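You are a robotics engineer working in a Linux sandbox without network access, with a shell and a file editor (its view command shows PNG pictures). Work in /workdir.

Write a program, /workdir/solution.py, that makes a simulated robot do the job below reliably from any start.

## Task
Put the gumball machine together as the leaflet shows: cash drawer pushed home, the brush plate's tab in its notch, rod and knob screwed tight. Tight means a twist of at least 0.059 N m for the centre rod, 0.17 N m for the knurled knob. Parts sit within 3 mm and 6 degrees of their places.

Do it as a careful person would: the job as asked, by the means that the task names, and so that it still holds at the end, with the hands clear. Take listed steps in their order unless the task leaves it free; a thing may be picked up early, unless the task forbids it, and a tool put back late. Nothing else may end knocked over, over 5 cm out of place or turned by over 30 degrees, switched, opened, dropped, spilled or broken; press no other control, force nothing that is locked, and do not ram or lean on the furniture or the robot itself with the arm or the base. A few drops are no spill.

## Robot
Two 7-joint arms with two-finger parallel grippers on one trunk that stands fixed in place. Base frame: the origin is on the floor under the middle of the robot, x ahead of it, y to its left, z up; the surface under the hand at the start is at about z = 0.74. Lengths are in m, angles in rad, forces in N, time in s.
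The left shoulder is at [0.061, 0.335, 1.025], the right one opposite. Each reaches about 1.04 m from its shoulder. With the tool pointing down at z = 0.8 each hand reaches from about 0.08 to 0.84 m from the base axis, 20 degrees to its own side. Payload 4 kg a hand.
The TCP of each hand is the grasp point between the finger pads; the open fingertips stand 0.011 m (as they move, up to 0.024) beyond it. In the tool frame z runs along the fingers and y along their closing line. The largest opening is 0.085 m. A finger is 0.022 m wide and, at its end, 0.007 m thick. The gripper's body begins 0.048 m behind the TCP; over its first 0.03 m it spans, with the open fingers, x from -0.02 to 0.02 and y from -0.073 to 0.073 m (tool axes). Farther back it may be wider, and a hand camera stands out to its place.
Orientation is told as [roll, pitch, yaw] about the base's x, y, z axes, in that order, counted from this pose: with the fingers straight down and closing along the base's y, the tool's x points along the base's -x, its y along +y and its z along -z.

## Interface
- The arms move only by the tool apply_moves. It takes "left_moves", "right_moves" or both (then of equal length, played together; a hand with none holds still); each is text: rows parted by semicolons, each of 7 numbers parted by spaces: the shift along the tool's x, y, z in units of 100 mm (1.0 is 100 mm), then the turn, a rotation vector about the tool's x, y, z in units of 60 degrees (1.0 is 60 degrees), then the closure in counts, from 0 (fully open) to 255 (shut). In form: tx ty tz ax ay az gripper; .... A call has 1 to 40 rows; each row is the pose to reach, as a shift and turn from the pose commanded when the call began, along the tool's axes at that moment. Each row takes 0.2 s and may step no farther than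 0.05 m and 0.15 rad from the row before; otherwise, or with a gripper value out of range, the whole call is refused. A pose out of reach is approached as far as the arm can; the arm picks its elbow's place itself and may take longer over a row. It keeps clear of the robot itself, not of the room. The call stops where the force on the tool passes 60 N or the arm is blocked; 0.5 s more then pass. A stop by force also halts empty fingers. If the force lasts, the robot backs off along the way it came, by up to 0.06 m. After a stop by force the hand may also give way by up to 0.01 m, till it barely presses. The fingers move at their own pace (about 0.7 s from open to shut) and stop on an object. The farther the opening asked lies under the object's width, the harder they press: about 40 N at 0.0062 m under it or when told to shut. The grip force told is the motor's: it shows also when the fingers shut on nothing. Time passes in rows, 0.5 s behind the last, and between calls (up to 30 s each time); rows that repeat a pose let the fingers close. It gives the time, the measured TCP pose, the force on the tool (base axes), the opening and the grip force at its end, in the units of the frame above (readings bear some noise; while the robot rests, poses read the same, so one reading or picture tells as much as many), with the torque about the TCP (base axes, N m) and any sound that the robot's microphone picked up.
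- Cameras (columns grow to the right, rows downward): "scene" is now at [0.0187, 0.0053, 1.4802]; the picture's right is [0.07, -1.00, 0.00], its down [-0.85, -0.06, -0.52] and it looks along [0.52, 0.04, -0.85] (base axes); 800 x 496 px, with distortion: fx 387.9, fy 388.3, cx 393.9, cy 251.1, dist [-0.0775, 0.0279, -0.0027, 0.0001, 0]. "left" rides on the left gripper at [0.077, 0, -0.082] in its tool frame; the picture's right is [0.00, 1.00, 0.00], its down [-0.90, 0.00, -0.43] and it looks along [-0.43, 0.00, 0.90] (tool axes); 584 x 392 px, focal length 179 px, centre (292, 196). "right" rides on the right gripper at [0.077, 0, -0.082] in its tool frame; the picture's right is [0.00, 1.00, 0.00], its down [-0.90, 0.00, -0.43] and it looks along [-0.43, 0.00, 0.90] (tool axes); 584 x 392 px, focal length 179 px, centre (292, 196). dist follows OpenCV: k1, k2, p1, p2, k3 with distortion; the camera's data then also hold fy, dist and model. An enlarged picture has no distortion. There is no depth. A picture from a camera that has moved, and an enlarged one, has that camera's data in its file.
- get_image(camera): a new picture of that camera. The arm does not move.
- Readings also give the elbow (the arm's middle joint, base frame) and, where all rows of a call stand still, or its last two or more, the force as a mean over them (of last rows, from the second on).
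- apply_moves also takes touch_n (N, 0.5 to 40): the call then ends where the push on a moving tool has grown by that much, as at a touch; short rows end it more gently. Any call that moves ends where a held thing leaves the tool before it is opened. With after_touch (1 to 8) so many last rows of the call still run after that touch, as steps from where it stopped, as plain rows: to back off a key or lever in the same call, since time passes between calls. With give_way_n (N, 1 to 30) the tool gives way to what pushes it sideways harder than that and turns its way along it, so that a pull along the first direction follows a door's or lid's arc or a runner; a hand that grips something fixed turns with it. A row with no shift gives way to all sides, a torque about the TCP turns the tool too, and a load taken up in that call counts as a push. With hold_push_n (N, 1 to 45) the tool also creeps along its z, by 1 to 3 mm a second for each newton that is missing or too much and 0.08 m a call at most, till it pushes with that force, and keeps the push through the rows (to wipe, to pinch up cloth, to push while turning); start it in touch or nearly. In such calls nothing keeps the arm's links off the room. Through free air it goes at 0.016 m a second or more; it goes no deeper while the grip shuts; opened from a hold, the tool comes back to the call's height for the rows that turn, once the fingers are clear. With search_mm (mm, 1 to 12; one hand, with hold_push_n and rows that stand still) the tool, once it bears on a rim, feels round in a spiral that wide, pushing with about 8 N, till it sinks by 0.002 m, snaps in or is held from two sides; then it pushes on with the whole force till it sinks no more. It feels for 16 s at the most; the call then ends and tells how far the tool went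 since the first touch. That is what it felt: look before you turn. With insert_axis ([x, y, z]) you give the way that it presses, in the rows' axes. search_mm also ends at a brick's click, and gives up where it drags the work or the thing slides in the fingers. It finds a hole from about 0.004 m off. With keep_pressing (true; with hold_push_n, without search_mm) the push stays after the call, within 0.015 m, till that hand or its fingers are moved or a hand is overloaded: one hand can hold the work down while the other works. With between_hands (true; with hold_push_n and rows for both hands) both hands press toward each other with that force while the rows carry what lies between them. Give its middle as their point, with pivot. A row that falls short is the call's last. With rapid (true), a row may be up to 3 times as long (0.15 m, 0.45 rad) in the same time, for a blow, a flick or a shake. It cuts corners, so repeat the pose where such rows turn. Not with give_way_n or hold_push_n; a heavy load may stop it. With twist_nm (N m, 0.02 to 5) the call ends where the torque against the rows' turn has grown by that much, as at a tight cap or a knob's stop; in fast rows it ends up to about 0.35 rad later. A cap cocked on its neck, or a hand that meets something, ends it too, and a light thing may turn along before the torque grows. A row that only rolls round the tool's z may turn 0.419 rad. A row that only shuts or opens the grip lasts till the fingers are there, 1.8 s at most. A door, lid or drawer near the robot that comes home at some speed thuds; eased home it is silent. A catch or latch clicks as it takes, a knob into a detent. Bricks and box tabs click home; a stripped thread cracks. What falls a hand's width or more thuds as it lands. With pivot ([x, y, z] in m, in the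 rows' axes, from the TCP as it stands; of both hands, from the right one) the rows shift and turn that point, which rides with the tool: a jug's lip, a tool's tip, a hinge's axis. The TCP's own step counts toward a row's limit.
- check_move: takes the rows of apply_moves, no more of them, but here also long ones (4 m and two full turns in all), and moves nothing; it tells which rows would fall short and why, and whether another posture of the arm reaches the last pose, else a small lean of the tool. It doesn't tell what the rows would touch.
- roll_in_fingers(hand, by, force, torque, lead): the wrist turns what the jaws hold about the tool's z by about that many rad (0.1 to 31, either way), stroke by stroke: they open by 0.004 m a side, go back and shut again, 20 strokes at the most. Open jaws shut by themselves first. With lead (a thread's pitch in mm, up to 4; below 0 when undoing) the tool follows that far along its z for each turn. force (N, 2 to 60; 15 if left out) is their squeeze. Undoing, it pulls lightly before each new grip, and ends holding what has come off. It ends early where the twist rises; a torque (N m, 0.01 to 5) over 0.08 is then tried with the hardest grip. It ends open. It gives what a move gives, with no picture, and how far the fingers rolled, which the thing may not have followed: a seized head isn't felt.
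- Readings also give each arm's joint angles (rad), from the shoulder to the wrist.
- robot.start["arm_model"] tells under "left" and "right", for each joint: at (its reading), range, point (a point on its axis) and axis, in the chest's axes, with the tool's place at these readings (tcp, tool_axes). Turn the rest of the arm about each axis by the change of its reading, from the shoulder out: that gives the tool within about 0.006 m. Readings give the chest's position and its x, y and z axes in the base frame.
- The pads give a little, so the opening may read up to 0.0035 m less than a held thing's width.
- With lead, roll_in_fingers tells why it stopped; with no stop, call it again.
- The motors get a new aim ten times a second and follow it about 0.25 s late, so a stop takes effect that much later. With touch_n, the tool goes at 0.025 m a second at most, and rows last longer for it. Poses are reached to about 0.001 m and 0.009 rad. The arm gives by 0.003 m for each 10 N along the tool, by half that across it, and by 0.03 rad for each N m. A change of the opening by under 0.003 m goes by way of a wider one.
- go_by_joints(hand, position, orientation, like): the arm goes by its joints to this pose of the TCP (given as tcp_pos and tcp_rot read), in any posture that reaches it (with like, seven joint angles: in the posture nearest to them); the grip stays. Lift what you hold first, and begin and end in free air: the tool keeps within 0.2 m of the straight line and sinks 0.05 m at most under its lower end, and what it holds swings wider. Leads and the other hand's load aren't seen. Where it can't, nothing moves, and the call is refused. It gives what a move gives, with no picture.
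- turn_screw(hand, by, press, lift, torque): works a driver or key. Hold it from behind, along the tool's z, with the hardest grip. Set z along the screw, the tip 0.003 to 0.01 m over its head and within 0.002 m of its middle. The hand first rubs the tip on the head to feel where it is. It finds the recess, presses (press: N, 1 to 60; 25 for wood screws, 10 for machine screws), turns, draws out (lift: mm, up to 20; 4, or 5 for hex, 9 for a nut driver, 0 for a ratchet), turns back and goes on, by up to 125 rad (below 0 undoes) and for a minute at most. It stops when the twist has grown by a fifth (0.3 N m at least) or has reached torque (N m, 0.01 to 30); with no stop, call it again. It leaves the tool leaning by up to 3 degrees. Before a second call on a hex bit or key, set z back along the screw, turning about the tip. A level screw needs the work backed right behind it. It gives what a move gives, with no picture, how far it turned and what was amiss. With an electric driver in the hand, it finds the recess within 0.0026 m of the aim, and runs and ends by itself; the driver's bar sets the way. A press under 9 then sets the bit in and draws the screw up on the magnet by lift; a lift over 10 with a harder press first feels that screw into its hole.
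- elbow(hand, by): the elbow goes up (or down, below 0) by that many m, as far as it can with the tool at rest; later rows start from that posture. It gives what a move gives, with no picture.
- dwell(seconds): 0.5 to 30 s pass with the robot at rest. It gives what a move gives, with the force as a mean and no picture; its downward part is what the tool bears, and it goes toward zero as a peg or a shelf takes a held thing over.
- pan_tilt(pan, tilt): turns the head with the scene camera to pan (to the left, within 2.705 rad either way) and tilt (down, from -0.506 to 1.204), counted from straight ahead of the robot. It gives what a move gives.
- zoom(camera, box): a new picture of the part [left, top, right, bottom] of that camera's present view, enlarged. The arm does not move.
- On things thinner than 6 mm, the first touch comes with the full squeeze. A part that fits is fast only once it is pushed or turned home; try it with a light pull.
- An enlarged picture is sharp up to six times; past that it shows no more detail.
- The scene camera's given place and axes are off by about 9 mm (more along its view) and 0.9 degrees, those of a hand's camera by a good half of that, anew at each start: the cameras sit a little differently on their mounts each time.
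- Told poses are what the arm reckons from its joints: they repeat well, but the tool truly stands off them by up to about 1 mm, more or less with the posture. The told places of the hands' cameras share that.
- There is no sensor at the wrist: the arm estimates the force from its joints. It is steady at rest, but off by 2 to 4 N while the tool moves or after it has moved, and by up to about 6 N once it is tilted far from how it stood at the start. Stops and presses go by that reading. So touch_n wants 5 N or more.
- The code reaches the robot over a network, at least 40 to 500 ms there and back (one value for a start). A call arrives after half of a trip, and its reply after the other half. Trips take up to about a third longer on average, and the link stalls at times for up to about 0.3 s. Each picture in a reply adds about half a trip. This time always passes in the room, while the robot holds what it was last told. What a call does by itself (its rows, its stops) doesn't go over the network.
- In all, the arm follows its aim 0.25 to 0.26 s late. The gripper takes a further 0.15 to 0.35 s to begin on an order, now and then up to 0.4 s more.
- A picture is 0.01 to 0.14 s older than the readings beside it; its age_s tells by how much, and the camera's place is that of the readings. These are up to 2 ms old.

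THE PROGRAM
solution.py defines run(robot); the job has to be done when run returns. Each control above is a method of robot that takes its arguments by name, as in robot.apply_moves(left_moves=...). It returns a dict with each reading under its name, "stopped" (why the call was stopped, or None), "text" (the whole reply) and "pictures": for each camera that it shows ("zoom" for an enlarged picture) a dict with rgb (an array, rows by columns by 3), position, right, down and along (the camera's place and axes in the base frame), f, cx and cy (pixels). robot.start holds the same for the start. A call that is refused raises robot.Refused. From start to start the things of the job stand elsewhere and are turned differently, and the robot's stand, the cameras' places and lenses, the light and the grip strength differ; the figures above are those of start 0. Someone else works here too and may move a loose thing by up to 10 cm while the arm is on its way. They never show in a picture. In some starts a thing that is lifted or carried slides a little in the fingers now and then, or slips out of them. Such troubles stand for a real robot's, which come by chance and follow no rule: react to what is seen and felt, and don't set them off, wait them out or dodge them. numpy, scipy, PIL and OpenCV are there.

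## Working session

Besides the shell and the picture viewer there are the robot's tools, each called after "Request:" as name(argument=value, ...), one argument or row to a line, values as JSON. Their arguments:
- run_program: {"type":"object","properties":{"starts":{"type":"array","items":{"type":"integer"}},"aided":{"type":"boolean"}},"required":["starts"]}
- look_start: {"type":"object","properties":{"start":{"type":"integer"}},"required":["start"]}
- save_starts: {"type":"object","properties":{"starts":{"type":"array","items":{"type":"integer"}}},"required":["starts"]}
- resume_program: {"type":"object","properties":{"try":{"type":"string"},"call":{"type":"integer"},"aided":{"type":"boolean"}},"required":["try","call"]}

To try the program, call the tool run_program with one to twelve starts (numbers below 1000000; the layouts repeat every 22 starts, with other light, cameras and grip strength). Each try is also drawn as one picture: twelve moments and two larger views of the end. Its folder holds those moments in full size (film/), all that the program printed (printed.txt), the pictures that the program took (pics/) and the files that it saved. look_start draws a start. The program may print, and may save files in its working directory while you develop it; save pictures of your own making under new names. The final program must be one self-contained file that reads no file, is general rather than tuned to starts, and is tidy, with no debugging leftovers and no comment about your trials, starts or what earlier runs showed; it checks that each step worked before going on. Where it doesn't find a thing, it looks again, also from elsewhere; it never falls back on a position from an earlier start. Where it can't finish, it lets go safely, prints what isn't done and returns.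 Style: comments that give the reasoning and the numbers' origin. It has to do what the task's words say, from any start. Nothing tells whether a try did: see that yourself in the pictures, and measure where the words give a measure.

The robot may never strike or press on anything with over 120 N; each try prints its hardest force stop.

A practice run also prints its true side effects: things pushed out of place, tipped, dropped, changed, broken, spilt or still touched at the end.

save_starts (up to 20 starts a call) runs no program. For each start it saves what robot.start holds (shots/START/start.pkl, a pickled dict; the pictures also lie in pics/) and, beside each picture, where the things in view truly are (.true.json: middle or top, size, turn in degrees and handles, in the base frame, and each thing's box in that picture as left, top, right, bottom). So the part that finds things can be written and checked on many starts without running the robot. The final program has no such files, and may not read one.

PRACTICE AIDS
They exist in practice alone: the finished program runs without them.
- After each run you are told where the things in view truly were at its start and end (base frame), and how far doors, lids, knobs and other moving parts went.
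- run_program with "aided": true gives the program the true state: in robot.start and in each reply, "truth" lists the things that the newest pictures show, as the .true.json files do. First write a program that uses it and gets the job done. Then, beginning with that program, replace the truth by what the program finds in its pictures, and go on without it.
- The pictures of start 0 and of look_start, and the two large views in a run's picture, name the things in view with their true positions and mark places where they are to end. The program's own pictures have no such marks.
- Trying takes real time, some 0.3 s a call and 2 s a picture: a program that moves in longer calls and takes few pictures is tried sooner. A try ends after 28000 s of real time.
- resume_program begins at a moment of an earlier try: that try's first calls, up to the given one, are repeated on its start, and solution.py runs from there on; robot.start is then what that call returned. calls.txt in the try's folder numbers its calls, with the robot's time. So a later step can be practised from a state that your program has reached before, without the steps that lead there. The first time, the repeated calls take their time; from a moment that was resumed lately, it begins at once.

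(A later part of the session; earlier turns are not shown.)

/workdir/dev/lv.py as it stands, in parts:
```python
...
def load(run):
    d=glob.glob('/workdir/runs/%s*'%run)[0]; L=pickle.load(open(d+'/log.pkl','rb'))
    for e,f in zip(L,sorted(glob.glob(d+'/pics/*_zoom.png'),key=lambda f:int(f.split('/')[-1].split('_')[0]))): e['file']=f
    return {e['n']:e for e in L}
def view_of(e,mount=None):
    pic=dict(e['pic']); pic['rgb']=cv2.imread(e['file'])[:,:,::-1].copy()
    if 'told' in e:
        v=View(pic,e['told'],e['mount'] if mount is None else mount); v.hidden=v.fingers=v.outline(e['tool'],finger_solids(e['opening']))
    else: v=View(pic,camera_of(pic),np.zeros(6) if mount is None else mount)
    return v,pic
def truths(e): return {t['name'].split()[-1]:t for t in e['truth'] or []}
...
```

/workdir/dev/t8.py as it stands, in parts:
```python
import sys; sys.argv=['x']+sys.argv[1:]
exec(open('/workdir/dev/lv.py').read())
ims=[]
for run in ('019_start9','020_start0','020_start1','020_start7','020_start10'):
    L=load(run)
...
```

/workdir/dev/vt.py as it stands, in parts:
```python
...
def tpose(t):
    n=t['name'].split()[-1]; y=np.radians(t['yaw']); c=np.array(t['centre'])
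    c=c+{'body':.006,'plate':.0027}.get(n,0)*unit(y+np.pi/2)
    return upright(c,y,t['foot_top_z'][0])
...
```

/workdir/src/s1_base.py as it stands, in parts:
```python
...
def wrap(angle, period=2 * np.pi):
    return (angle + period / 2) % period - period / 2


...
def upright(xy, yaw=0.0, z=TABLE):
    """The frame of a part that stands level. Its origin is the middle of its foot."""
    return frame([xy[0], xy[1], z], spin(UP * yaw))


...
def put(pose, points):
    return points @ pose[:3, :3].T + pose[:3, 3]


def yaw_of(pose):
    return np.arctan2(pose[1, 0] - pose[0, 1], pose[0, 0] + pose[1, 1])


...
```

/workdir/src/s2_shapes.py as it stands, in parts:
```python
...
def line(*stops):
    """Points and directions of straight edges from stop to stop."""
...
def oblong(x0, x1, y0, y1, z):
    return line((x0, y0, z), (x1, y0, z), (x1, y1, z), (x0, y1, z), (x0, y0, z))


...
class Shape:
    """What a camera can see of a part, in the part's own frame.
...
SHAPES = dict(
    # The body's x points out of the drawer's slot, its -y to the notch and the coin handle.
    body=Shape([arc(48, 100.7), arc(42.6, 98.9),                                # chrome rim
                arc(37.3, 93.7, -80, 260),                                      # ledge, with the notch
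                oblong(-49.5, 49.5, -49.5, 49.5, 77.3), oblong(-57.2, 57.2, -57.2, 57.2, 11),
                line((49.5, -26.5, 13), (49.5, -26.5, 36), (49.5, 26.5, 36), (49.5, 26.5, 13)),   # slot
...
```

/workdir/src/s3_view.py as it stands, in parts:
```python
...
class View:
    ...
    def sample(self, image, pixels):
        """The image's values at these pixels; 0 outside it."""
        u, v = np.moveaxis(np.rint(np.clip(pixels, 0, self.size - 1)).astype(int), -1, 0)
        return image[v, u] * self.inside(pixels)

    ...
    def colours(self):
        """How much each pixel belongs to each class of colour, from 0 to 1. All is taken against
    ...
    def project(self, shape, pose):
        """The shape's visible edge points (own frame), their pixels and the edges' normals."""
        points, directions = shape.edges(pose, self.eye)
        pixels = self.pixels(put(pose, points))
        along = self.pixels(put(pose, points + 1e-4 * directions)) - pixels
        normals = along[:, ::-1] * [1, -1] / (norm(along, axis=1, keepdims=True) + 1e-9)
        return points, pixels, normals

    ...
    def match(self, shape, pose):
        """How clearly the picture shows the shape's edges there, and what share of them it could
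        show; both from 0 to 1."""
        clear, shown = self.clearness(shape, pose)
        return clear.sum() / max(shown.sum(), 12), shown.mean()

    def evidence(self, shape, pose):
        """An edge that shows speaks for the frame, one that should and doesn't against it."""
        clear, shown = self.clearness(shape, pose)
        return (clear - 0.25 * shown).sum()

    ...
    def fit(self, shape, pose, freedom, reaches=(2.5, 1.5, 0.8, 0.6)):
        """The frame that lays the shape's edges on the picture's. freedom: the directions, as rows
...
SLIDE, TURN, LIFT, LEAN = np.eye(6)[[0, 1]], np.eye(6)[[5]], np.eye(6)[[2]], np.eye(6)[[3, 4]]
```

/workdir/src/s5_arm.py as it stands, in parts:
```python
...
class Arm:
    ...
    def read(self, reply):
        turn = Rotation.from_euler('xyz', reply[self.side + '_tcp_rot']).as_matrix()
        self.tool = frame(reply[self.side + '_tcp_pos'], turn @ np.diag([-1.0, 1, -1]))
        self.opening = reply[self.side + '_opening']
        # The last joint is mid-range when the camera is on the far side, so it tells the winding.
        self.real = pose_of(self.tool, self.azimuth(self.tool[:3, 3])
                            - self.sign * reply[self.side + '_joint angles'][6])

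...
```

View /workdir/pics/m1.png

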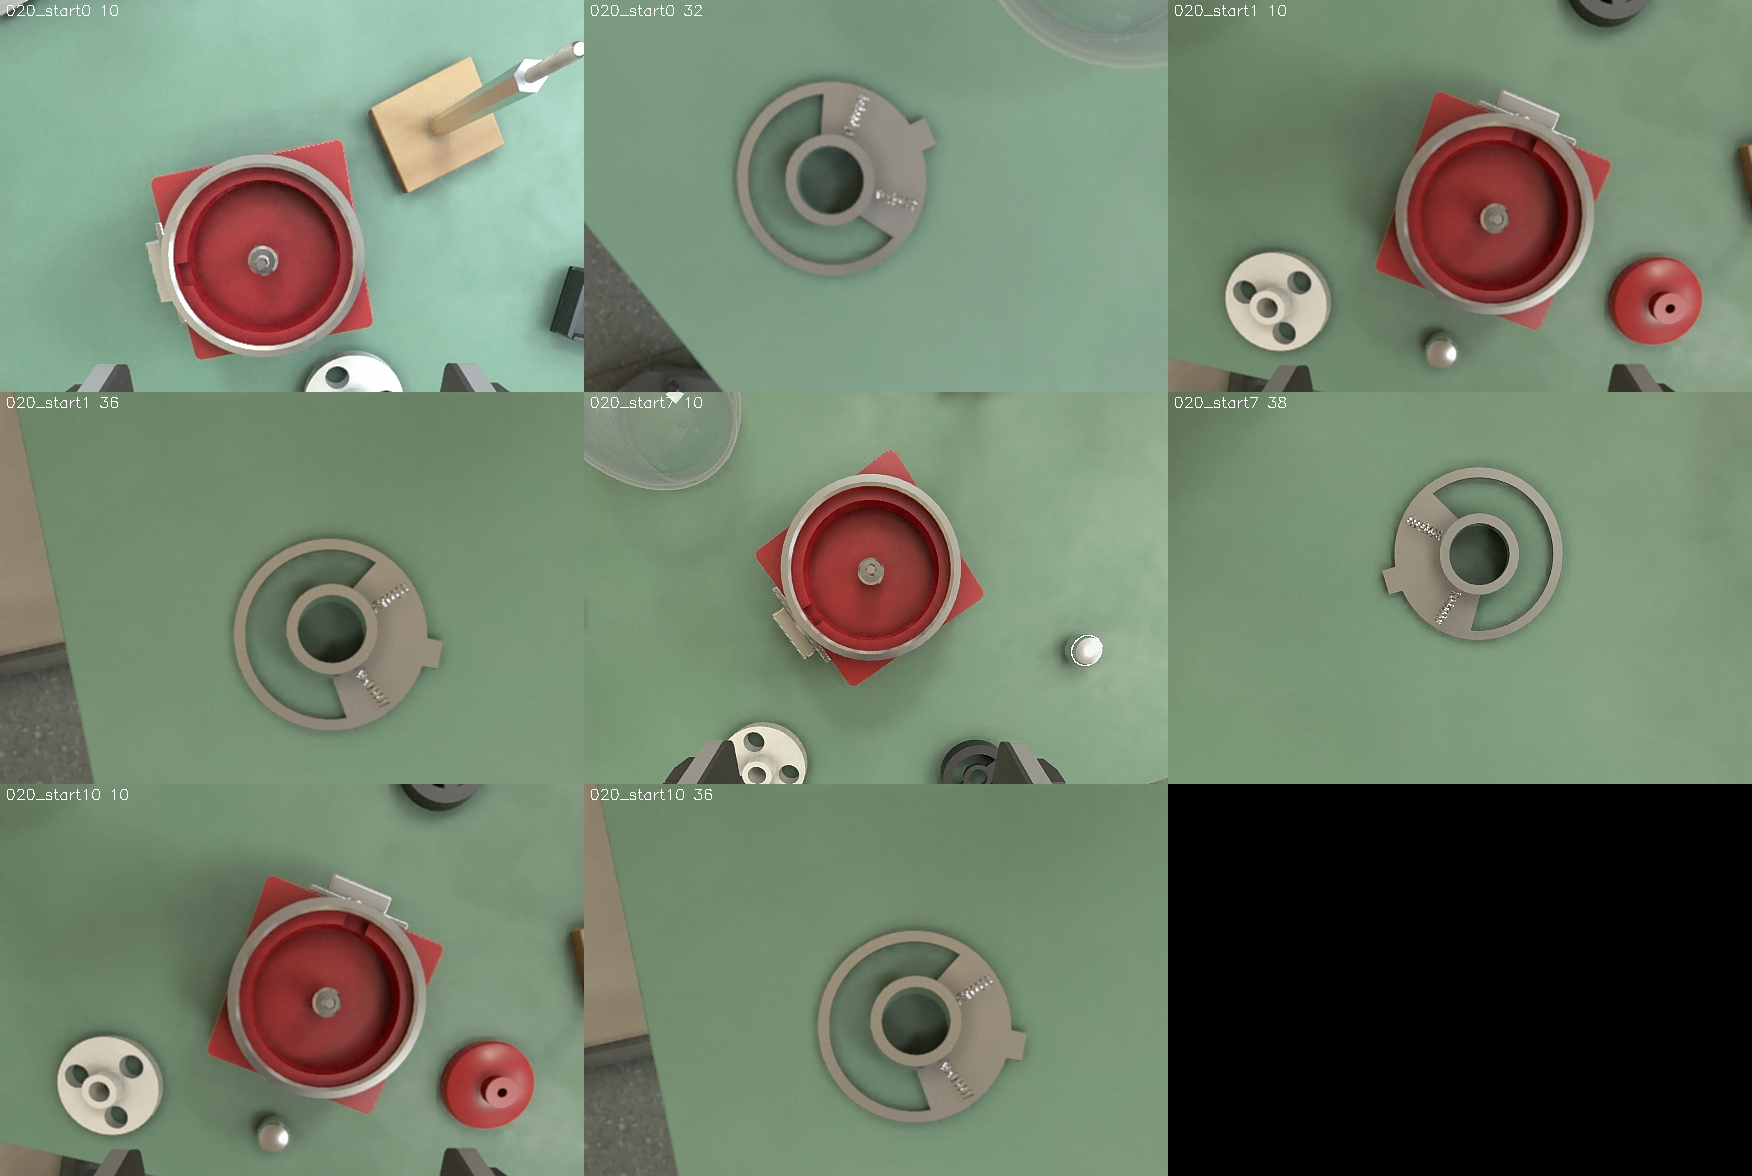

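```bash
cd /workdir; sed -i "s#d=glob.glob('/workdir/runs/%s\*'%run)\[0\]#d='/workdir/runs/'+run#" dev/lv.py; grep -v "changed by as much" runs/020_start10/printed.txt | cut -c1-180 | sed -n '10,50p'; python3 - <<'E'
import json,glob,numpy as np
for s in range(12):
    T={t['name'].split()[-1]:t for t in (lambda d: d if isinstance(d,list) else d.get('things',d))(json.load(open('/workdir/shots/%d/pics/000_scene.true.json'%s)))}
    print(s,' '.join('%s(%.2f,%.2f,%d)'%(n[:4],*T[n]['centre'][:2],T[n]['yaw']) for n in ('body','drawer','plate','rod','wheel','globe','ring','lid','knob') if n in T))
E
python3 dev/lv.py 020_start7 3 257 195 205 215 225 251
```

```text
[39 110s]   close_up globe m 0.60/1.00 lean 0.0 err [ 0.7 -0.8  0.3] tt0
[42 115s]   close_up knob m 0.48/1.00 lean 0.0 err [  1.4  -2.4 -17.4] tt0
[64 162s] calibrated left [-1.8  0.5  0.1 -3.7  2.2  5.3]
[68 175s]   calibrate body m 0.45/1.00 lean 0.0 err [ 6.1  2.9 13.1] y0.1 tt0
[84 213s] calibrated right [ 0.5  1.2 16.2  2.6 -5.  -5.2]
[86 220s] scene [ 5.6  1.1  8.  -6.6  9.6 17.6] | body [-0.5  0.5  0. ] y-0.1 rod [0.3 0.1 0. ] y-0.2 block [0.3 0.1 0. ] y-0.2 lid [-0.3  0.3  0. ] wheel [0.4 0.4 0. ] drawer [0.9
[87 220s] ASIDE lid
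[87 220s] GRASP lid left h -0.78 t 0.00 cost 0.14
[91 232s]   grasp lid m 0.84/1.00 lean 0.0 err [-0.2  0.6  0. ] tt0
[94 237s]   opening 21.5
[98 241s]   look_in_hand lid m 0.80/0.77 lean 0.2 err [ 0.8  0.4 -0.2] tt0
[100 246s]   lowered short 0.1 off [-0.1 -0.5] F [0.4 1.6 4.6]
[104 255s] SLIDE [-100.  -60.]
[104 255s] GRASP body right h 0.45 t 0.00 cost 0.00
[108 264s]   grasp body m 0.65/0.96 lean 0.0 err [-0.2  0.6  0. ] y0.1 tt0
[111 269s]   opening 14.1
[117 280s]   close_up body m 0.69/1.00 lean 0.0 err [-0.  1.  0.] y-0.2 tt0
[120 286s]   close_up body m 0.64/1.00 lean 0.0 err [-0.2  0.5  0. ] y-0.8 tt0
[120 286s]   face err [-0.  1.  0.] y-0.2 tt0
[123 293s] GRASP drawer right h 1.15 t 0.15 cost 0.98
[127 303s]   grasp drawer m 0.66/0.93 lean 0.0 err [1.  1.4 0. ] y-0.2 tt0
[130 308s]   opening 14.1
[134 319s]   look_in_hand drawer m 0.64/0.11 lean 18.4 err [11.7  8.3 -3.1] y-1.5 tt0
[136 321s]   sight body m 0.00/0.00 lean 0.0 err [-6. -5.  0.] y-3.4 tt0
Trying again: the machine is no longer where it was.
[139 330s]   look_in_hand drawer m 0.63/0.17 lean 25.2 err [  5.   12.6 -10.5] y-2.1 tt19
Trying again: the right arm was stopped: the arm fell short.
[141 333s]   ! apply_moves stopped in row 2 (right hand): the force on the tool passed its limit at 65 N (the readings are from after the stop); the commanded pose is now the measu
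Trying again: the right arm was stopped: stopped in row 2 (right hand): the force on the tool passed its limit at 65 N (the readings are from after the stop); the commanded pose is
Trying again: the right arm was stopped: the arm fell short.
Trying again: the right arm was stopped: the arm fell short.
[144 337s]   ! apply_moves stopped in row 2 (right hand): the force on the tool passed its limit at 62 N (the readings are from after the stop); the commanded pose is now the measu
Trying again: the right arm was stopped: stopped in row 2 (right hand): the force on the tool passed its limit at 62 N (the readings are from after the stop); the commanded pose is
Giving up: too many steps have failed. Not done: drawer, wheel, plate, rod, globe, ring, lid, knob.
The hands could not be cleared: the right arm was stopped: the arm fell short.
[145 338s] END real 374s cpu 33s
0 body(0.65,0.01,161) draw(0.47,-0.19,-130) plat(0.48,0.24,79) rod(0.66,-0.12,-93) whee(0.52,0.02,-88) glob(0.61,0.26,8) ring(0.41,0.03,-136) lid(0.54,-0.31,-93) knob(0.75,-0.27,4)
1 body(0.66,0.19,36) draw(0.79,-0.17,28) plat(0.54,0.42,-106) rod(0.66,-0.03,-120) whee(0.82,0.11,-153) glob(0.70,0.43,-161) ring(0.49,-0.06,-124) lid(0.56,-0.19,100) knob(0.50,-0.14,2)
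2 body(0.61,0.07,-21) draw(0.53,-0.08,-20) plat(0.60,0.42,30) rod(0.72,-0.16,-125) whee(0.51,0.22,-105) glob(0.69,0.24,-79) ring(0.56,-0.30,-35) lid(0.77,0.04,-136) knob(0.64,-0.22,-62)
3 body(0.71,0.21,-98) draw(0.54,-0.14,136) plat(0.48,0.43,-4) rod(0.61,-0.02,-130) whee(0.54,0.27,-128) glob(0.67,0.43,100) ring(0.76,0.07,74) lid(0.71,-0.23,39) knob(0.45,0.12,-44)
4 body(0.66,0.18,-42) draw(0.51,-0.20,179) plat(0.49,0.08,106) rod(0.71,-0.14,-91) whee(0.47,0.22,-23) glob(0.59,0.38,111) ring(0.46,-0.07,100) lid(0.62,-0.11,3) knob(0.57,0.00,-131)
5 body(0.57,0.02,-62) draw(0.55,-0.29,130) plat(0.55,0.17,167) rod(0.70,-0.08,-85) whee(0.73,0.12,123) glob(0.69,0.25,-88) ring(0.82,-0.01,-91) lid(0.75,-0.26,-95) knob(0.56,-0.16,171)
6 body(0.59,0.09,130) draw(0.49,-0.08,-94) plat(0.48,0.37,45) rod(0.60,-0.10,-98) whee(0.43,0.19,-152) glob(0.61,0.33,77) ring(0.76,-0.09,52) lid(0.74,-0.33,-155) knob(0.44,0.02,-173)
7 body(0.68,0.11,-165) draw(0.53,-0.26,-168) plat(0.76,0.36,-161) rod(0.82,-0.03,-101) whee(0.57,0.24,-96) glob(0.84,0.20,93) ring(0.50,0.07,-71) lid(0.68,-0.24,-135) knob(0.58,-0.04,-1)
8 body(0.69,0.28,167) draw(0.65,-0.04,2) plat(0.55,0.39,161) rod(0.66,0.05,-103) whee(0.54,0.19,-18) glob(0.67,0.51,-2) ring(0.72,0.15,66) lid(0.58,-0.20,85) knob(0.51,0.07,-94)
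9 body(0.52,0.09,-110) draw(0.56,-0.24,133) plat(0.46,0.35,92) rod(0.59,-0.06,-120) whee(0.53,0.25,89) glob(0.69,0.16,96) ring(0.71,-0.03,88) lid(0.70,-0.27,155) knob(0.75,-0.13,-145)
10 body(0.66,-0.06,38) draw(0.45,-0.31,66) plat(0.83,0.21,22) rod(0.57,-0.26,-100) whee(0.68,0.11,69) glob(0.91,-0.01,120) ring(0.74,-0.20,-24) lid(0.53,-0.13,52) knob(0.58,0.03,91)
11 body(0.54,-0.03,-60) draw(0.45,-0.32,-49) plat(0.59,0.17,143) rod(0.69,-0.12,-82) whee(0.74,0.06,34) glob(0.61,0.40,68) ring(0.45,-0.18,168) lid(0.63,-0.31,-159) knob(0.70,-0.05,-176)
```

View /workdir/pics/m1.png

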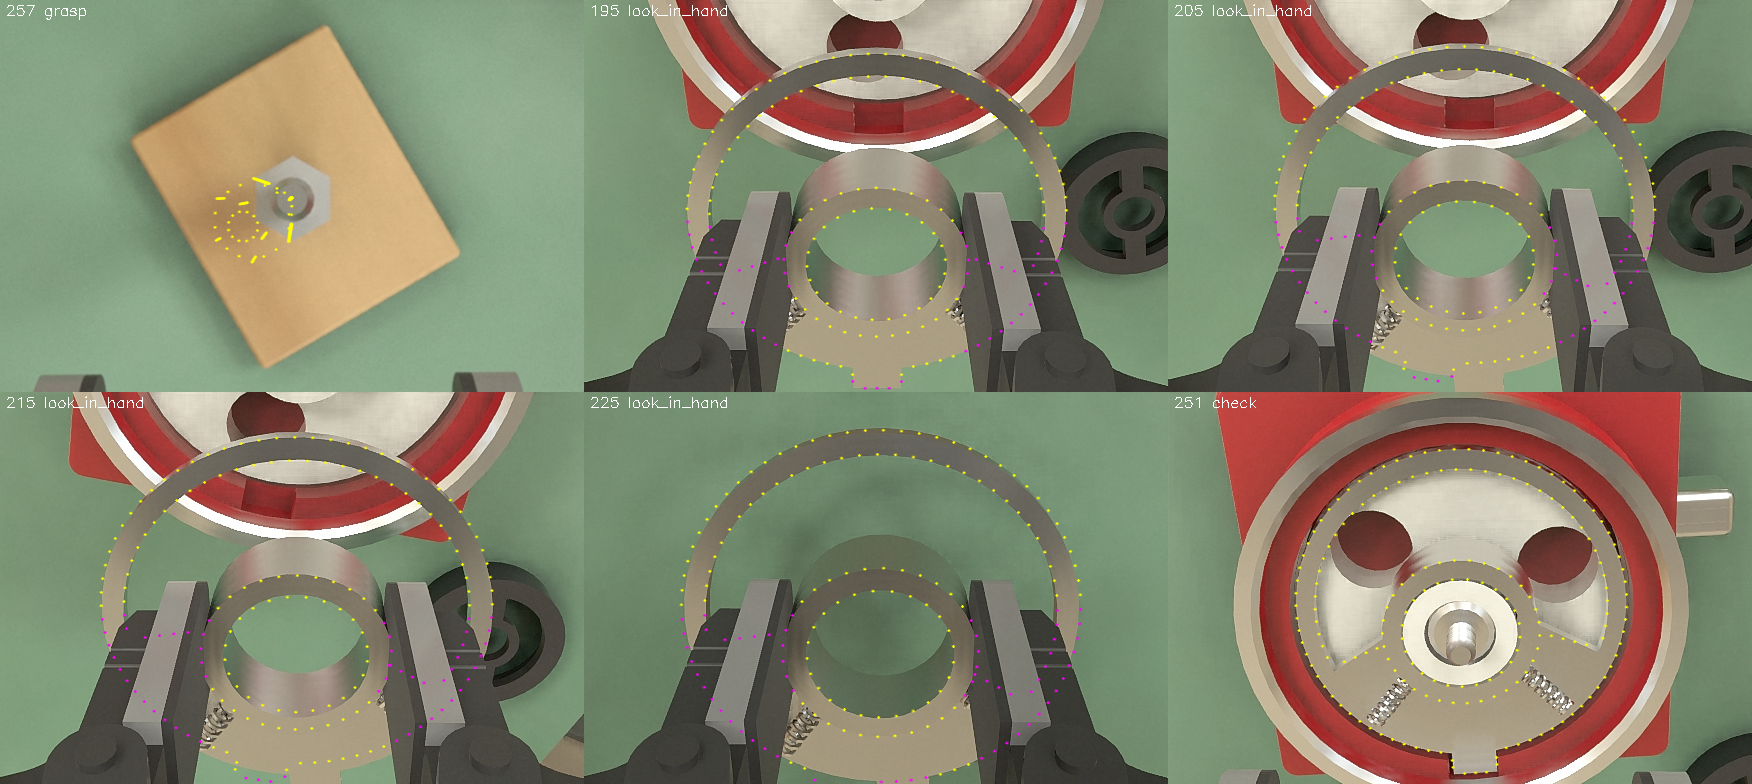

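```bash
cd /workdir; grep -v "changed by as much" runs/020_start1/printed.txt | cut -c1-180 | sed -n '14,50p'; sed -n '130,146p' runs/020_start10/calls.txt | cut -c1-260;  python3 dev/lv.py 020_start10 2 127 134 136 139
```

```text
[86 206s] calibrated right [ 0.6  1.   9.7  1.3 -0.5 -8.4]
[88 212s] scene [ 1.4  2.2 19.6 -0.5 12.3  0.2] | body [ 0.2 -0.1  0. ] y-0.1 rod [-0.3  0.3  0. ] y-0.4 block [-0.3  0.3  0. ] y-0.4 lid [0.2 0.4 0. ] wheel [0.4 0.2 0. ] drawer [
[92 220s]   close_up knob m 0.60/1.00 lean 0.0 err [0.4 0.3 0. ] tt0
[94 227s] ASIDE drawer
[94 227s] GRASP drawer right h 0.50 t 0.45 cost 2.29
[98 236s]   grasp drawer m 0.75/0.87 lean 0.0 err [ 1.  -0.2  0. ] y0.3 tt0
Trying again: the fingers met something at the drawer.
[107 253s]   close_up drawer m 0.74/1.00 lean 0.0 err [0.5 0.4 0. ] y0.3 tt0
[107 253s] ASIDE drawer
[107 253s] GRASP drawer right h 0.49 t 0.45 cost 2.29
[111 260s]   grasp drawer m 0.76/0.79 lean 0.0 err [0.7 0.3 0. ] y0.2 tt0
Trying again: the fingers met something at the drawer.
[120 277s]   close_up drawer m 0.77/1.00 lean 0.0 err [0.  0.6 0. ] y0.5 tt0
[120 277s] ASIDE drawer
[120 277s] GRASP drawer right h 0.50 t 0.45 cost 2.34
[124 283s]   grasp drawer m 0.76/0.82 lean 0.0 err [0.5 0.4 0. ] y0.4 tt0
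Trying again: the fingers met something at the drawer.
[133 301s]   close_up drawer m 0.75/1.00 lean 0.0 err [1.1 0.4 0. ] y-0.2 tt0
[133 301s] ASIDE drawer
[133 301s] GRASP drawer right h 0.48 t 0.60 cost 2.60
[137 307s]   grasp drawer m 0.81/0.69 lean 0.0 err [0.9 0.3 0. ] y-0.3 tt0
Trying again: the fingers met something at the drawer.
[146 324s]   close_up drawer m 0.76/1.00 lean 0.0 err [ 0.7 -0.2  0. ] y-0.2 tt0
[146 324s] ASIDE drawer
[146 324s] GRASP drawer right h 0.48 t 0.60 cost 3.03
[150 331s]   grasp drawer m 0.78/0.64 lean 0.0 err [ 0.5 -0.2  0. ] y-0.2 tt0
Trying again: the fingers met something at the drawer.
[159 348s]   close_up drawer m 0.76/1.00 lean 0.0 err [0.4 0.4 0. ] y-0.2 tt0
[159 348s] ASIDE drawer
[159 348s] GRASP drawer right h 0.49 t 0.60 cost 3.22
[163 355s]   grasp drawer m 0.78/0.65 lean 0.0 err [0.5 0.2 0. ] y-0.2 tt0
Trying again: the fingers met something at the drawer.
Giving up: too many steps have failed. Not done: drawer, wheel, plate, rod, globe, ring, lid, knob.
[168 365s] END real 391s cpu 34s
130 308.5 s apply_moves
131 309.8 s apply_moves
132 317.9 s apply_moves
133 319.1 s dwell
134 319.2 s zoom
135 320.7 s dwell
136 320.9 s zoom
137 328.9 s apply_moves
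138 330.1 s dwell
139 330.3 s zoom
140 332.1 s apply_moves
141 333.2 s apply_moves
142 334.4 s apply_moves
143 335.5 s apply_moves
144 336.6 s apply_moves
145 337.7 s apply_moves
```

View /workdir/pics/m1.png

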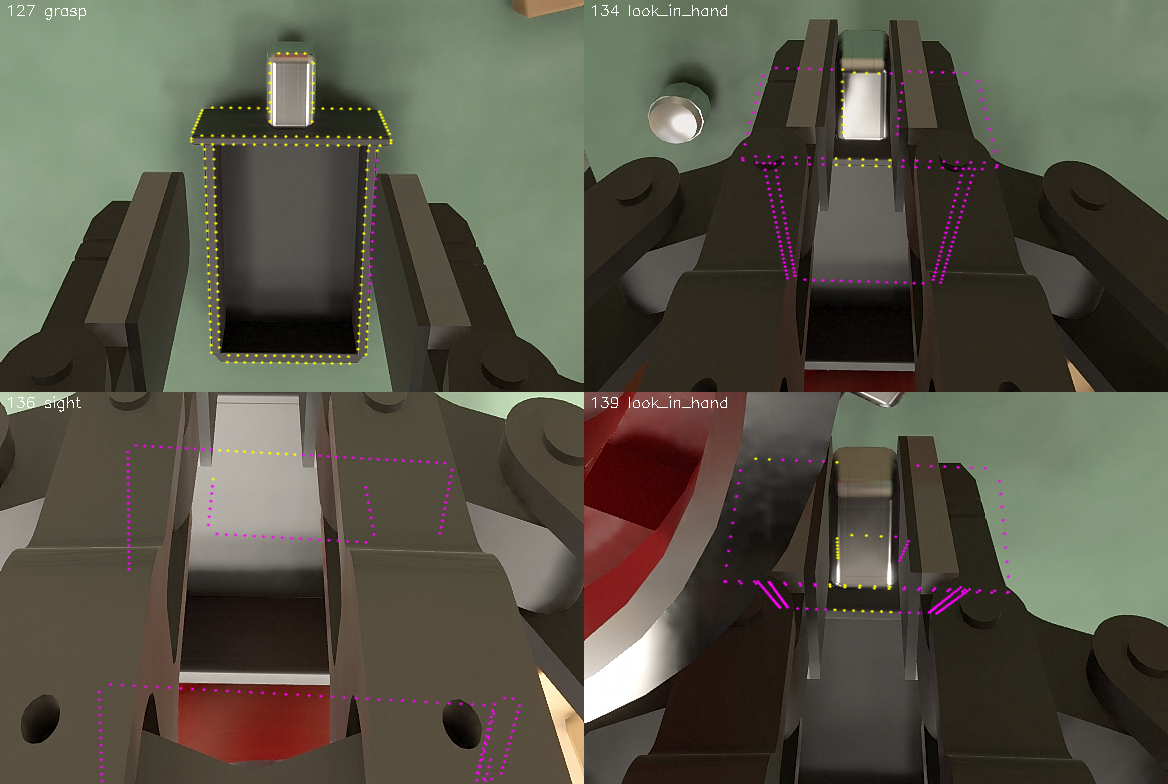

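View /workdir/runs/020_start10/film.png

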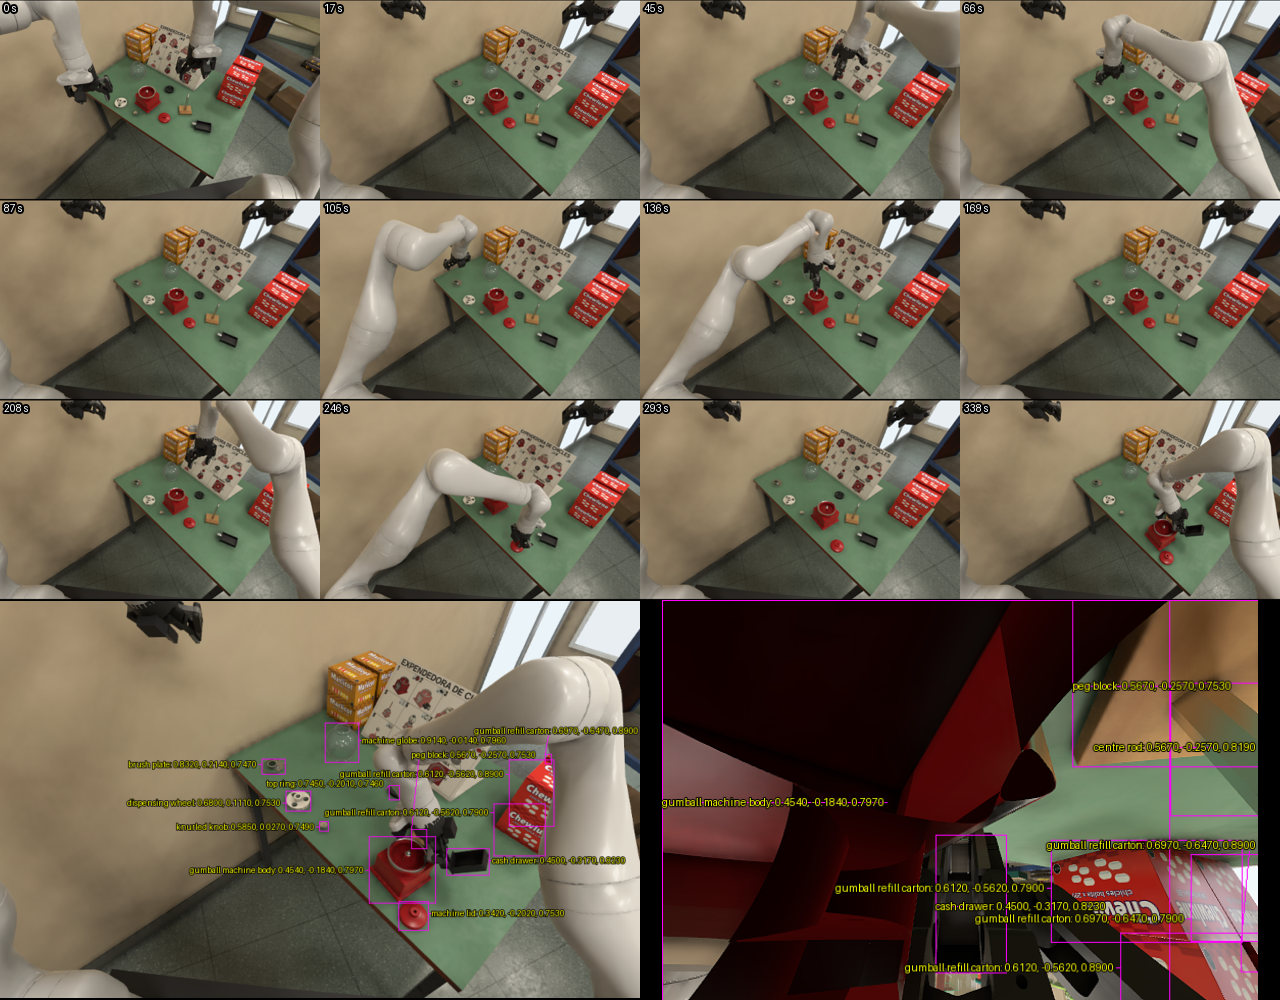

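```bash
cd /workdir; cat > dev/t9.py <<'E'
import sys; sys.argv=['x']+sys.argv[1:]
exec(open('/workdir/dev/lv.py').read())
B=SHAPES['body']
F=Shape([oblong(-18.6,18.6,-69.5,-62,57.5), line((-28.7,-52.8,75.7),(28.7,-52.8,75.7)), *(line((x,-37,93.7),(x,-42.3,93.7)) for x in (-5.9,5.9))],tubes=B.tubes,blocks=B.blocks)
for run in ('020_start0','020_start1','020_start7','020_start10'):
    L=load(run)
    for n,e in L.items():
        if e.get('fits') and e['fits'][0][0]=='body' and e.get('why') in('close_up','grasp') and 'body' in truths(e):
            v,pic=view_of(e); T=e['fits'][0][2]; y=yaw_of(tpose(truths(e)['body']))
            if v.match(B,T)[0]<.4: continue
            k=round(wrap(y-yaw_of(T))/(np.pi/2))
            tw=[T@upright((0,0),(k+i)*np.pi/2,0) for i in range(4)]
            tw2=[v.fit(B,t,np.r_[SLIDE,TURN,LIFT],(1.5,.8)) for t in tw]
            eye=put(np.linalg.inv(tw[0]),v.eye)*1000
            print(run,n,eye.round(),'ev',np.array([v.evidence(F,t) for t in tw2]).round(1),'m',np.array([v.match(F,t)[0] for t in tw2]).round(2),'whole',np.array([v.evidence(B,t) for t in tw2]).round(0))
E
python3 dev/t9.py
```

```text
020_start0 10 [-21.  18. 298.] ev [  2.5  -1.3 -11.2 -11.3] m [0.31 0.22 0.03 0.03] whole [202. 196. 187. 190.]
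020_start0 13 [ 75.  72. 263.] ev [ 1.9 -9.5 -9.5 -1.5] m [0.38 0.06 0.06 0.04] whole [196. 182. 187. 183.]
020_start0 108 [-74.  15. 268.] ev [ -2.7  -2.1  -7.4 -11.8] m [ 0.17 -0.09  0.11  0.02] whole [181. 183. 177. 163.]
020_start0 117 [  4.   4. 299.] ev [ -0.4  -7.1  -9.  -10.5] m [ 0.24  0.11  0.07 -0.  ] whole [200. 193. 187. 186.]
020_start0 121 [ 82. -77. 265.] ev [11.8 -2.  -2.6 -2.5] m [ 0.48  0.21 -0.05 -0.06] whole [239. 208. 201. 199.]
020_start0 125 [-81.  76. 264.] ev [-1.5 -2.1  3.5  2.5] m [ 0.06 -0.03  0.32  0.3 ] whole [183. 185. 188. 186.]
020_start0 129 [ 76.  79. 263.] ev [ 0.  -0.7  0.9 -4.1] m [ 0.15  0.24  0.27 -0.17] whole [189. 188. 197. 183.]
020_start0 133 [-78. -75. 263.] ev [10.6 -2.6 -3.1 -8. ] m [ 0.46 -0.05 -0.09  0.09] whole [208. 192. 202. 198.]
020_start0 180 [ -2.   2. 298.] ev [ -0.5  -8.6  -8.8 -11.2] m [0.24 0.06 0.08 0.03] whole [199. 191. 190. 191.]
020_start0 184 [ 81. -77. 265.] ev [10.2 -1.6 -2.2 -3.5] m [ 0.45  0.22 -0.02 -0.14] whole [247. 212. 206. 205.]
020_start0 188 [-79.  79. 265.] ev [ 0.4 -2.7  3.4  1.1] m [ 0.2  -0.05  0.32  0.27] whole [183. 183. 199. 192.]
020_start0 192 [ 75.  80. 263.] ev [ 0.8 -1.4  0.1 -3.2] m [ 0.21  0.22  0.25 -0.1 ] whole [188. 193. 198. 189.]
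020_start0 196 [-78. -75. 263.] ev [11.4 -2.6 -2.7 -3.8] m [ 0.47 -0.07 -0.04  0.17] whole [200. 183. 188. 200.]
020_start0 244 [ -1.   2. 299.] ev [ -0.8  -8.4  -9.5 -10.3] m [0.23 0.07 0.06 0.03] whole [205. 194. 195. 197.]
020_start0 248 [ 82. -77. 265.] ev [10.9 -2.6 -2.3 -3.3] m [ 0.46  0.2  -0.03 -0.13] whole [241. 206. 205. 200.]
020_start0 252 [-78.  79. 265.] ev [-0.3 -2.6  4.   2.2] m [ 0.14 -0.05  0.33  0.29] whole [182. 181. 199. 190.]
020_start0 256 [ 77.  77. 264.] ev [ 1.9 -5.7 -1.7 -3.4] m [ 0.33  0.14  0.22 -0.12] whole [197. 187. 198. 180.]
020_start0 260 [-78. -75. 263.] ev [11.2 -1.9 -3.1 -8.2] m [ 0.47  0.01 -0.1   0.09] whole [210. 194. 202. 199.]
020_start0 305 [ -1.   1. 299.] ev [ -0.2  -8.3 -10.3  -9.4] m [0.25 0.07 0.04 0.05] whole [202. 192. 193. 192.]
020_start0 309 [ 82. -78. 265.] ev [11.2 -1.4 -2.7 -2.7] m [ 0.47  0.22 -0.05 -0.08] whole [244. 214. 205. 206.]
020_start0 313 [-80.  78. 265.] ev [ 1.2 -2.6  5.   2.9] m [ 0.27 -0.05  0.35  0.31] whole [182. 185. 199. 192.]
020_start0 317 [ 76.  79. 263.] ev [-0.2  0.3  0.4 -3.2] m [ 0.13  0.26  0.26 -0.1 ] whole [188. 192. 199. 185.]
020_start0 321 [-78. -74. 263.] ev [12.7 -3.  -3.2 -4. ] m [ 0.5  -0.1  -0.08  0.17] whole [207. 181. 190. 202.]
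020_start0 369 [ -2.   1. 298.] ev [ -1.3  -7.8  -9.2 -10.3] m [0.22 0.08 0.06 0.05] whole [201. 191. 190. 190.]
020_start0 373 [ 82. -78. 264.] ev [11.3 -2.1 -2.5 -2.4] m [ 0.47  0.21 -0.04 -0.05] whole [240. 208. 201. 203.]
020_start0 377 [-81.  76. 265.] ev [-1.5 -2.   2.6  2.7] m [ 0.08 -0.02  0.3   0.3 ] whole [184. 190. 194. 193.]
020_start0 381 [ 76.  79. 263.] ev [-0.  -2.  -3.  -3.2] m [ 0.14  0.21  0.19 -0.1 ] whole [191. 193. 196. 184.]
020_start0 385 [-78. -76. 263.] ev [10.6 -2.4 -2.7 -3.9] m [ 0.46 -0.05 -0.04  0.17] whole [200. 181. 196. 191.]
020_start1 10 [ 15.   4. 303.] ev [-2.1 -8.7 -0.3 -0.5] m [0.2  0.08 0.24 0.24] whole [178. 168. 180. 182.]
020_start1 14 [-96.  99. 302.] ev [ 0.6 -2.8  1.6  4.6] m [ 0.28 -0.01  0.28  0.34] whole [198. 209. 216. 205.]
020_start1 18 [ 85.  84. 263.] ev [ 0.4  0.1  2.3 -2.2] m [ 0.2   0.25  0.3  -0.03] whole [208. 200. 204. 189.]
020_start7 10 [ 13.  -8. 303.] ev [  6.6 -10.3  -9.1  -7. ] m [0.38 0.05 0.05 0.08] whole [205. 190. 195. 195.]
020_start7 14 [ 91. -95. 313.] ev [ 6.5 -4.2 -3.2 -4.5] m [ 0.38  0.17 -0.01 -0.05] whole [231. 191. 194. 195.]
020_start7 18 [ 80.  75. 265.] ev [  1.5  -0.5 -11.5  -1.6] m [0.33 0.24 0.02 0.01] whole [224. 215. 208. 207.]
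020_start7 110 [-62.  48. 271.] ev [ 0.5 -2.8 -9.2  3. ] m [ 0.28 -0.08  0.07  0.31] whole [231. 229. 237. 225.]
020_start7 119 [  3.   9. 302.] ev [  0.1  -7.7 -10.5  -9.4] m [0.25 0.1  0.04 0.05] whole [196. 188. 188. 187.]
020_start7 123 [ 81. -81. 260.] ev [ 8.5 -1.3 -2.7 -2.9] m [ 0.42  0.22 -0.08 -0.08] whole [231. 200. 200. 198.]
020_start7 127 [ 81.  80. 265.] ev [-0.9 -0.6  0.5 -3.5] m [ 0.09  0.24  0.26 -0.13] whole [182. 182. 190. 178.]
020_start10 10 [ 20.   1. 299.] ev [-0.6 -6.2 -7.  -3.9] m [0.24 0.13 0.11 0.15] whole [190. 187. 186. 191.]
020_start10 15 [-71. -72. 251.] ev [ 6.6 -1.6 -2.1 -9.4] m [ 0.38  0.01 -0.03  0.07] whole [205. 182. 188. 182.]
020_start10 108 [ 66. -14. 254.] ev [-4.3 12.4 -8.4 -3.2] m [ 0.17  0.49 -0.   -0.18] whole [187. 206. 181. 186.]
020_start10 117 [-10.  -1. 283.] ev [ -3.2  -6.7 -10.6  -8.5] m [0.18 0.07 0.02 0.08] whole [180. 179. 176. 174.]
020_start10 120 [ 70. -68. 251.] ev [ 3.4 -5.5 -2.3 -1.7] m [ 0.32  0.14 -0.02  0.  ] whole [211. 189. 186. 195.]
```

```bash
cd /workdir; cat > dev/t9.py <<'E'
import sys; sys.argv=['x']+sys.argv[1:]
exec(open('/workdir/dev/lv.py').read())
B=SHAPES['body']
def strip(x0,x1): return np.vstack([line((x0,y,57.5),(x1,y,57.5)) for y in (-64,-66,-68)])
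H=Shape([strip(-17,17)],tubes=B.tubes,blocks=B.blocks[:2]); FL=Shape([strip(-34,-22),strip(22,34)],tubes=B.tubes,blocks=B.blocks[:2])
def sh(v,S,T):
    px=v.project(S,T)[1]
    c=v.colours['other']*(1-v.colours['red'])
    return v.sample(c,px).sum()/max(len(px),5)
for run in ('020_start0','020_start1','020_start7','020_start10'):
    L=load(run)
    for n,e in L.items():
        if n<200 and e.get('fits') and e['fits'][0][0]=='body' and e.get('why') in('close_up','grasp','calibrate') and 'body' in truths(e):
            v,pic=view_of(e); T=e['fits'][0][2]; y=yaw_of(tpose(truths(e)['body']))
            if v.match(B,T)[0]<.4: continue
            k=round(wrap(y-yaw_of(T))/(np.pi/2))
            tw=[T@upright((0,0),(k+i)*np.pi/2,0) for i in range(4)]
            eye=put(np.linalg.inv(tw[0]),v.eye)*1000
            print(run,n,eye.round(),'h',np.array([sh(v,H,t) for t in tw]).round(2),'fl',np.array([sh(v,FL,t) for t in tw]).round(2),[len(v.project(H,t)[1]) for t in tw])
E
python3 dev/t9.py
```

```text
020_start0 10 [-21.  18. 298.] h [0.96 0.01 0.   0.  ] fl [0.   0.09 0.   0.  ] [33, 33, 33, 33]
020_start0 13 [ 75.  72. 263.] h [0.2  0.   0.03 0.  ] fl [0.27 0.   0.01 0.33] [1, 33, 33, 0]
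020_start0 108 [-74.  15. 268.] h [0.68 0.   0.   0.01] fl [0.09 1.   0.   0.  ] [33, 0, 33, 33]
020_start0 117 [  4.   4. 299.] h [0.97 0.   0.   0.  ] fl [0. 0. 0. 0.] [33, 33, 33, 33]
020_start0 121 [ 82. -77. 265.] h [1.  0.1 0.2 0. ] fl [0.06 0.01 0.4  0.5 ] [33, 33, 1, 0]
020_start0 125 [-81.  76. 264.] h [0.2  0.   0.   0.02] fl [0.35 0.33 0.   0.09] [1, 0, 33, 33]
020_start0 129 [ 76.  79. 263.] h [0.  0.  0.  0.2] fl [0.29 0.   0.   0.33] [0, 33, 33, 1]
020_start0 133 [-78. -75. 263.] h [1.   0.   0.2  0.01] fl [0.   0.31 0.34 0.  ] [33, 0, 1, 33]
020_start0 180 [ -2.   2. 298.] h [0.91 0.   0.   0.  ] fl [0. 0. 0. 0.] [33, 33, 33, 33]
020_start0 184 [ 81. -77. 265.] h [1.   0.07 0.2  0.  ] fl [0.05 0.   0.36 0.45] [33, 33, 1, 0]
020_start0 188 [-79.  79. 265.] h [0.   0.   0.01 0.03] fl [0.33 0.48 0.02 0.  ] [0, 0, 33, 33]
020_start0 192 [ 75.  80. 263.] h [0.  0.  0.  0.2] fl [0.34 0.   0.   0.33] [0, 33, 33, 1]
020_start0 196 [-78. -75. 263.] h [1.   0.   0.2  0.01] fl [0.   0.18 0.34 0.  ] [33, 0, 1, 33]
020_start1 10 [ 15.   4. 303.] h [0.95 0.   0.   0.  ] fl [0. 0. 0. 0.] [33, 33, 33, 33]
020_start1 14 [-96.  99. 302.] h [0.2  0.4  0.77 0.38] fl [0.34 0.11 0.56 0.32] [1, 3, 33, 33]
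020_start1 18 [ 85.  84. 263.] h [0.   0.2  0.65 0.  ] fl [0.65 0.19 0.45 0.66] [0, 33, 33, 0]
020_start7 10 [ 13.  -8. 303.] h [0.97 0.   0.   0.  ] fl [0. 0. 0. 0.] [33, 33, 33, 33]
020_start7 14 [ 91. -95. 313.] h [1.   0.33 0.94 0.84] fl [0.66 0.33 0.25 0.2 ] [33, 33, 6, 8]
020_start7 18 [ 80.  75. 265.] h [0.2  0.01 0.   0.  ] fl [0.33 0.   0.   0.33] [1, 33, 33, 0]
020_start7 110 [-62.  48. 271.] h [0.81 0.4  0.   0.  ] fl [0.29 0.1  0.   0.  ] [11, 2, 33, 33]
020_start7 119 [  3.   9. 302.] h [0.97 0.   0.   0.  ] fl [0. 0. 0. 0.] [33, 33, 33, 33]
020_start7 123 [ 81. -81. 260.] h [1.   0.01 0.   0.  ] fl [0.51 0.02 0.6  0.37] [33, 33, 0, 0]
020_start7 127 [ 81.  80. 265.] h [0.   0.08 0.   0.  ] fl [0.26 0.08 0.   0.33] [0, 33, 33, 0]
020_start10 10 [ 20.   1. 299.] h [0.98 0.   0.   0.09] fl [0.   0.   0.01 0.02] [33, 33, 33, 33]
020_start10 15 [-71. -72. 251.] h [1. 0. 0. 0.] fl [0.   0.33 0.81 0.  ] [33, 0, 0, 33]
020_start10 45 [ 13. -36. 232.] h [1.  0.  0.  0.7] fl [0.   0.   0.78 0.37] [33, 33, 0, 20]
020_start10 48 [ 16.  56. 232.] h [0.   0.   0.   0.43] fl [0.8  0.   0.06 0.43] [0, 33, 33, 25]
020_start10 52 [-50.  30. 231.] h [0.75 0.   0.   0.  ] fl [0.14 0.74 0.   0.  ] [8, 0, 33, 33]
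020_start10 55 [ 79.  19. 371.] h [0.88 0.41 0.01 0.8 ] fl [0.   0.4  0.   0.05] [33, 33, 33, 21]
020_start10 58 [-74. -34. 370.] h [1.   0.61 0.   0.  ] fl [0.   0.05 0.   0.  ] [33, 24, 33, 33]
020_start10 61 [-15.  44. 270.] h [0.4  0.13 0.   0.  ] fl [0.29 0.   0.   0.  ] [2, 33, 33, 33]
020_start10 64 [ 13. -35. 232.] h [1.   0.   0.   0.64] fl [0.   0.   0.76 0.34] [33, 33, 0, 21]
020_start10 68 [ 28.  -6. 219.] h [0.91 0.   0.83 0.  ] fl [0.   0.   0.21 0.89] [33, 33, 24, 0]
020_start10 71 [ -6.  28. 218.] h [0.   0.39 0.   0.  ] fl [0.95 0.19 0.   0.  ] [0, 23, 33, 33]
020_start10 75 [-17. -23. 218.] h [0.71 0.71 0.   0.  ] fl [0.   0.36 0.54 0.  ] [33, 4, 0, 33]
020_start10 78 [ 66.  76. 362.] h [1.   0.09 0.   0.57] fl [0.45 0.27 0.03 0.39] [20, 33, 33, 27]
020_start10 81 [ 29. -94. 358.] h [1.   0.02 0.4  0.  ] fl [0.34 0.   0.27 0.  ] [33, 33, 2, 33]
020_start10 84 [ 29.  -6. 218.] h [0.72 0.   0.7  0.  ] fl [0.   0.   0.18 0.92] [33, 33, 22, 0]
020_start10 108 [ 66. -14. 254.] h [0.9  0.37 0.12 0.  ] fl [0.   0.13 0.17 1.  ] [33, 33, 33, 0]
020_start10 117 [-10.  -1. 283.] h [0.81 0.   0.   0.  ] fl [0. 0. 0. 0.] [33, 33, 33, 33]
020_start10 120 [ 70. -68. 251.] h [1.   0.09 0.   0.  ] fl [0.   0.   0.33 0.57] [33, 33, 0, 0]
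```

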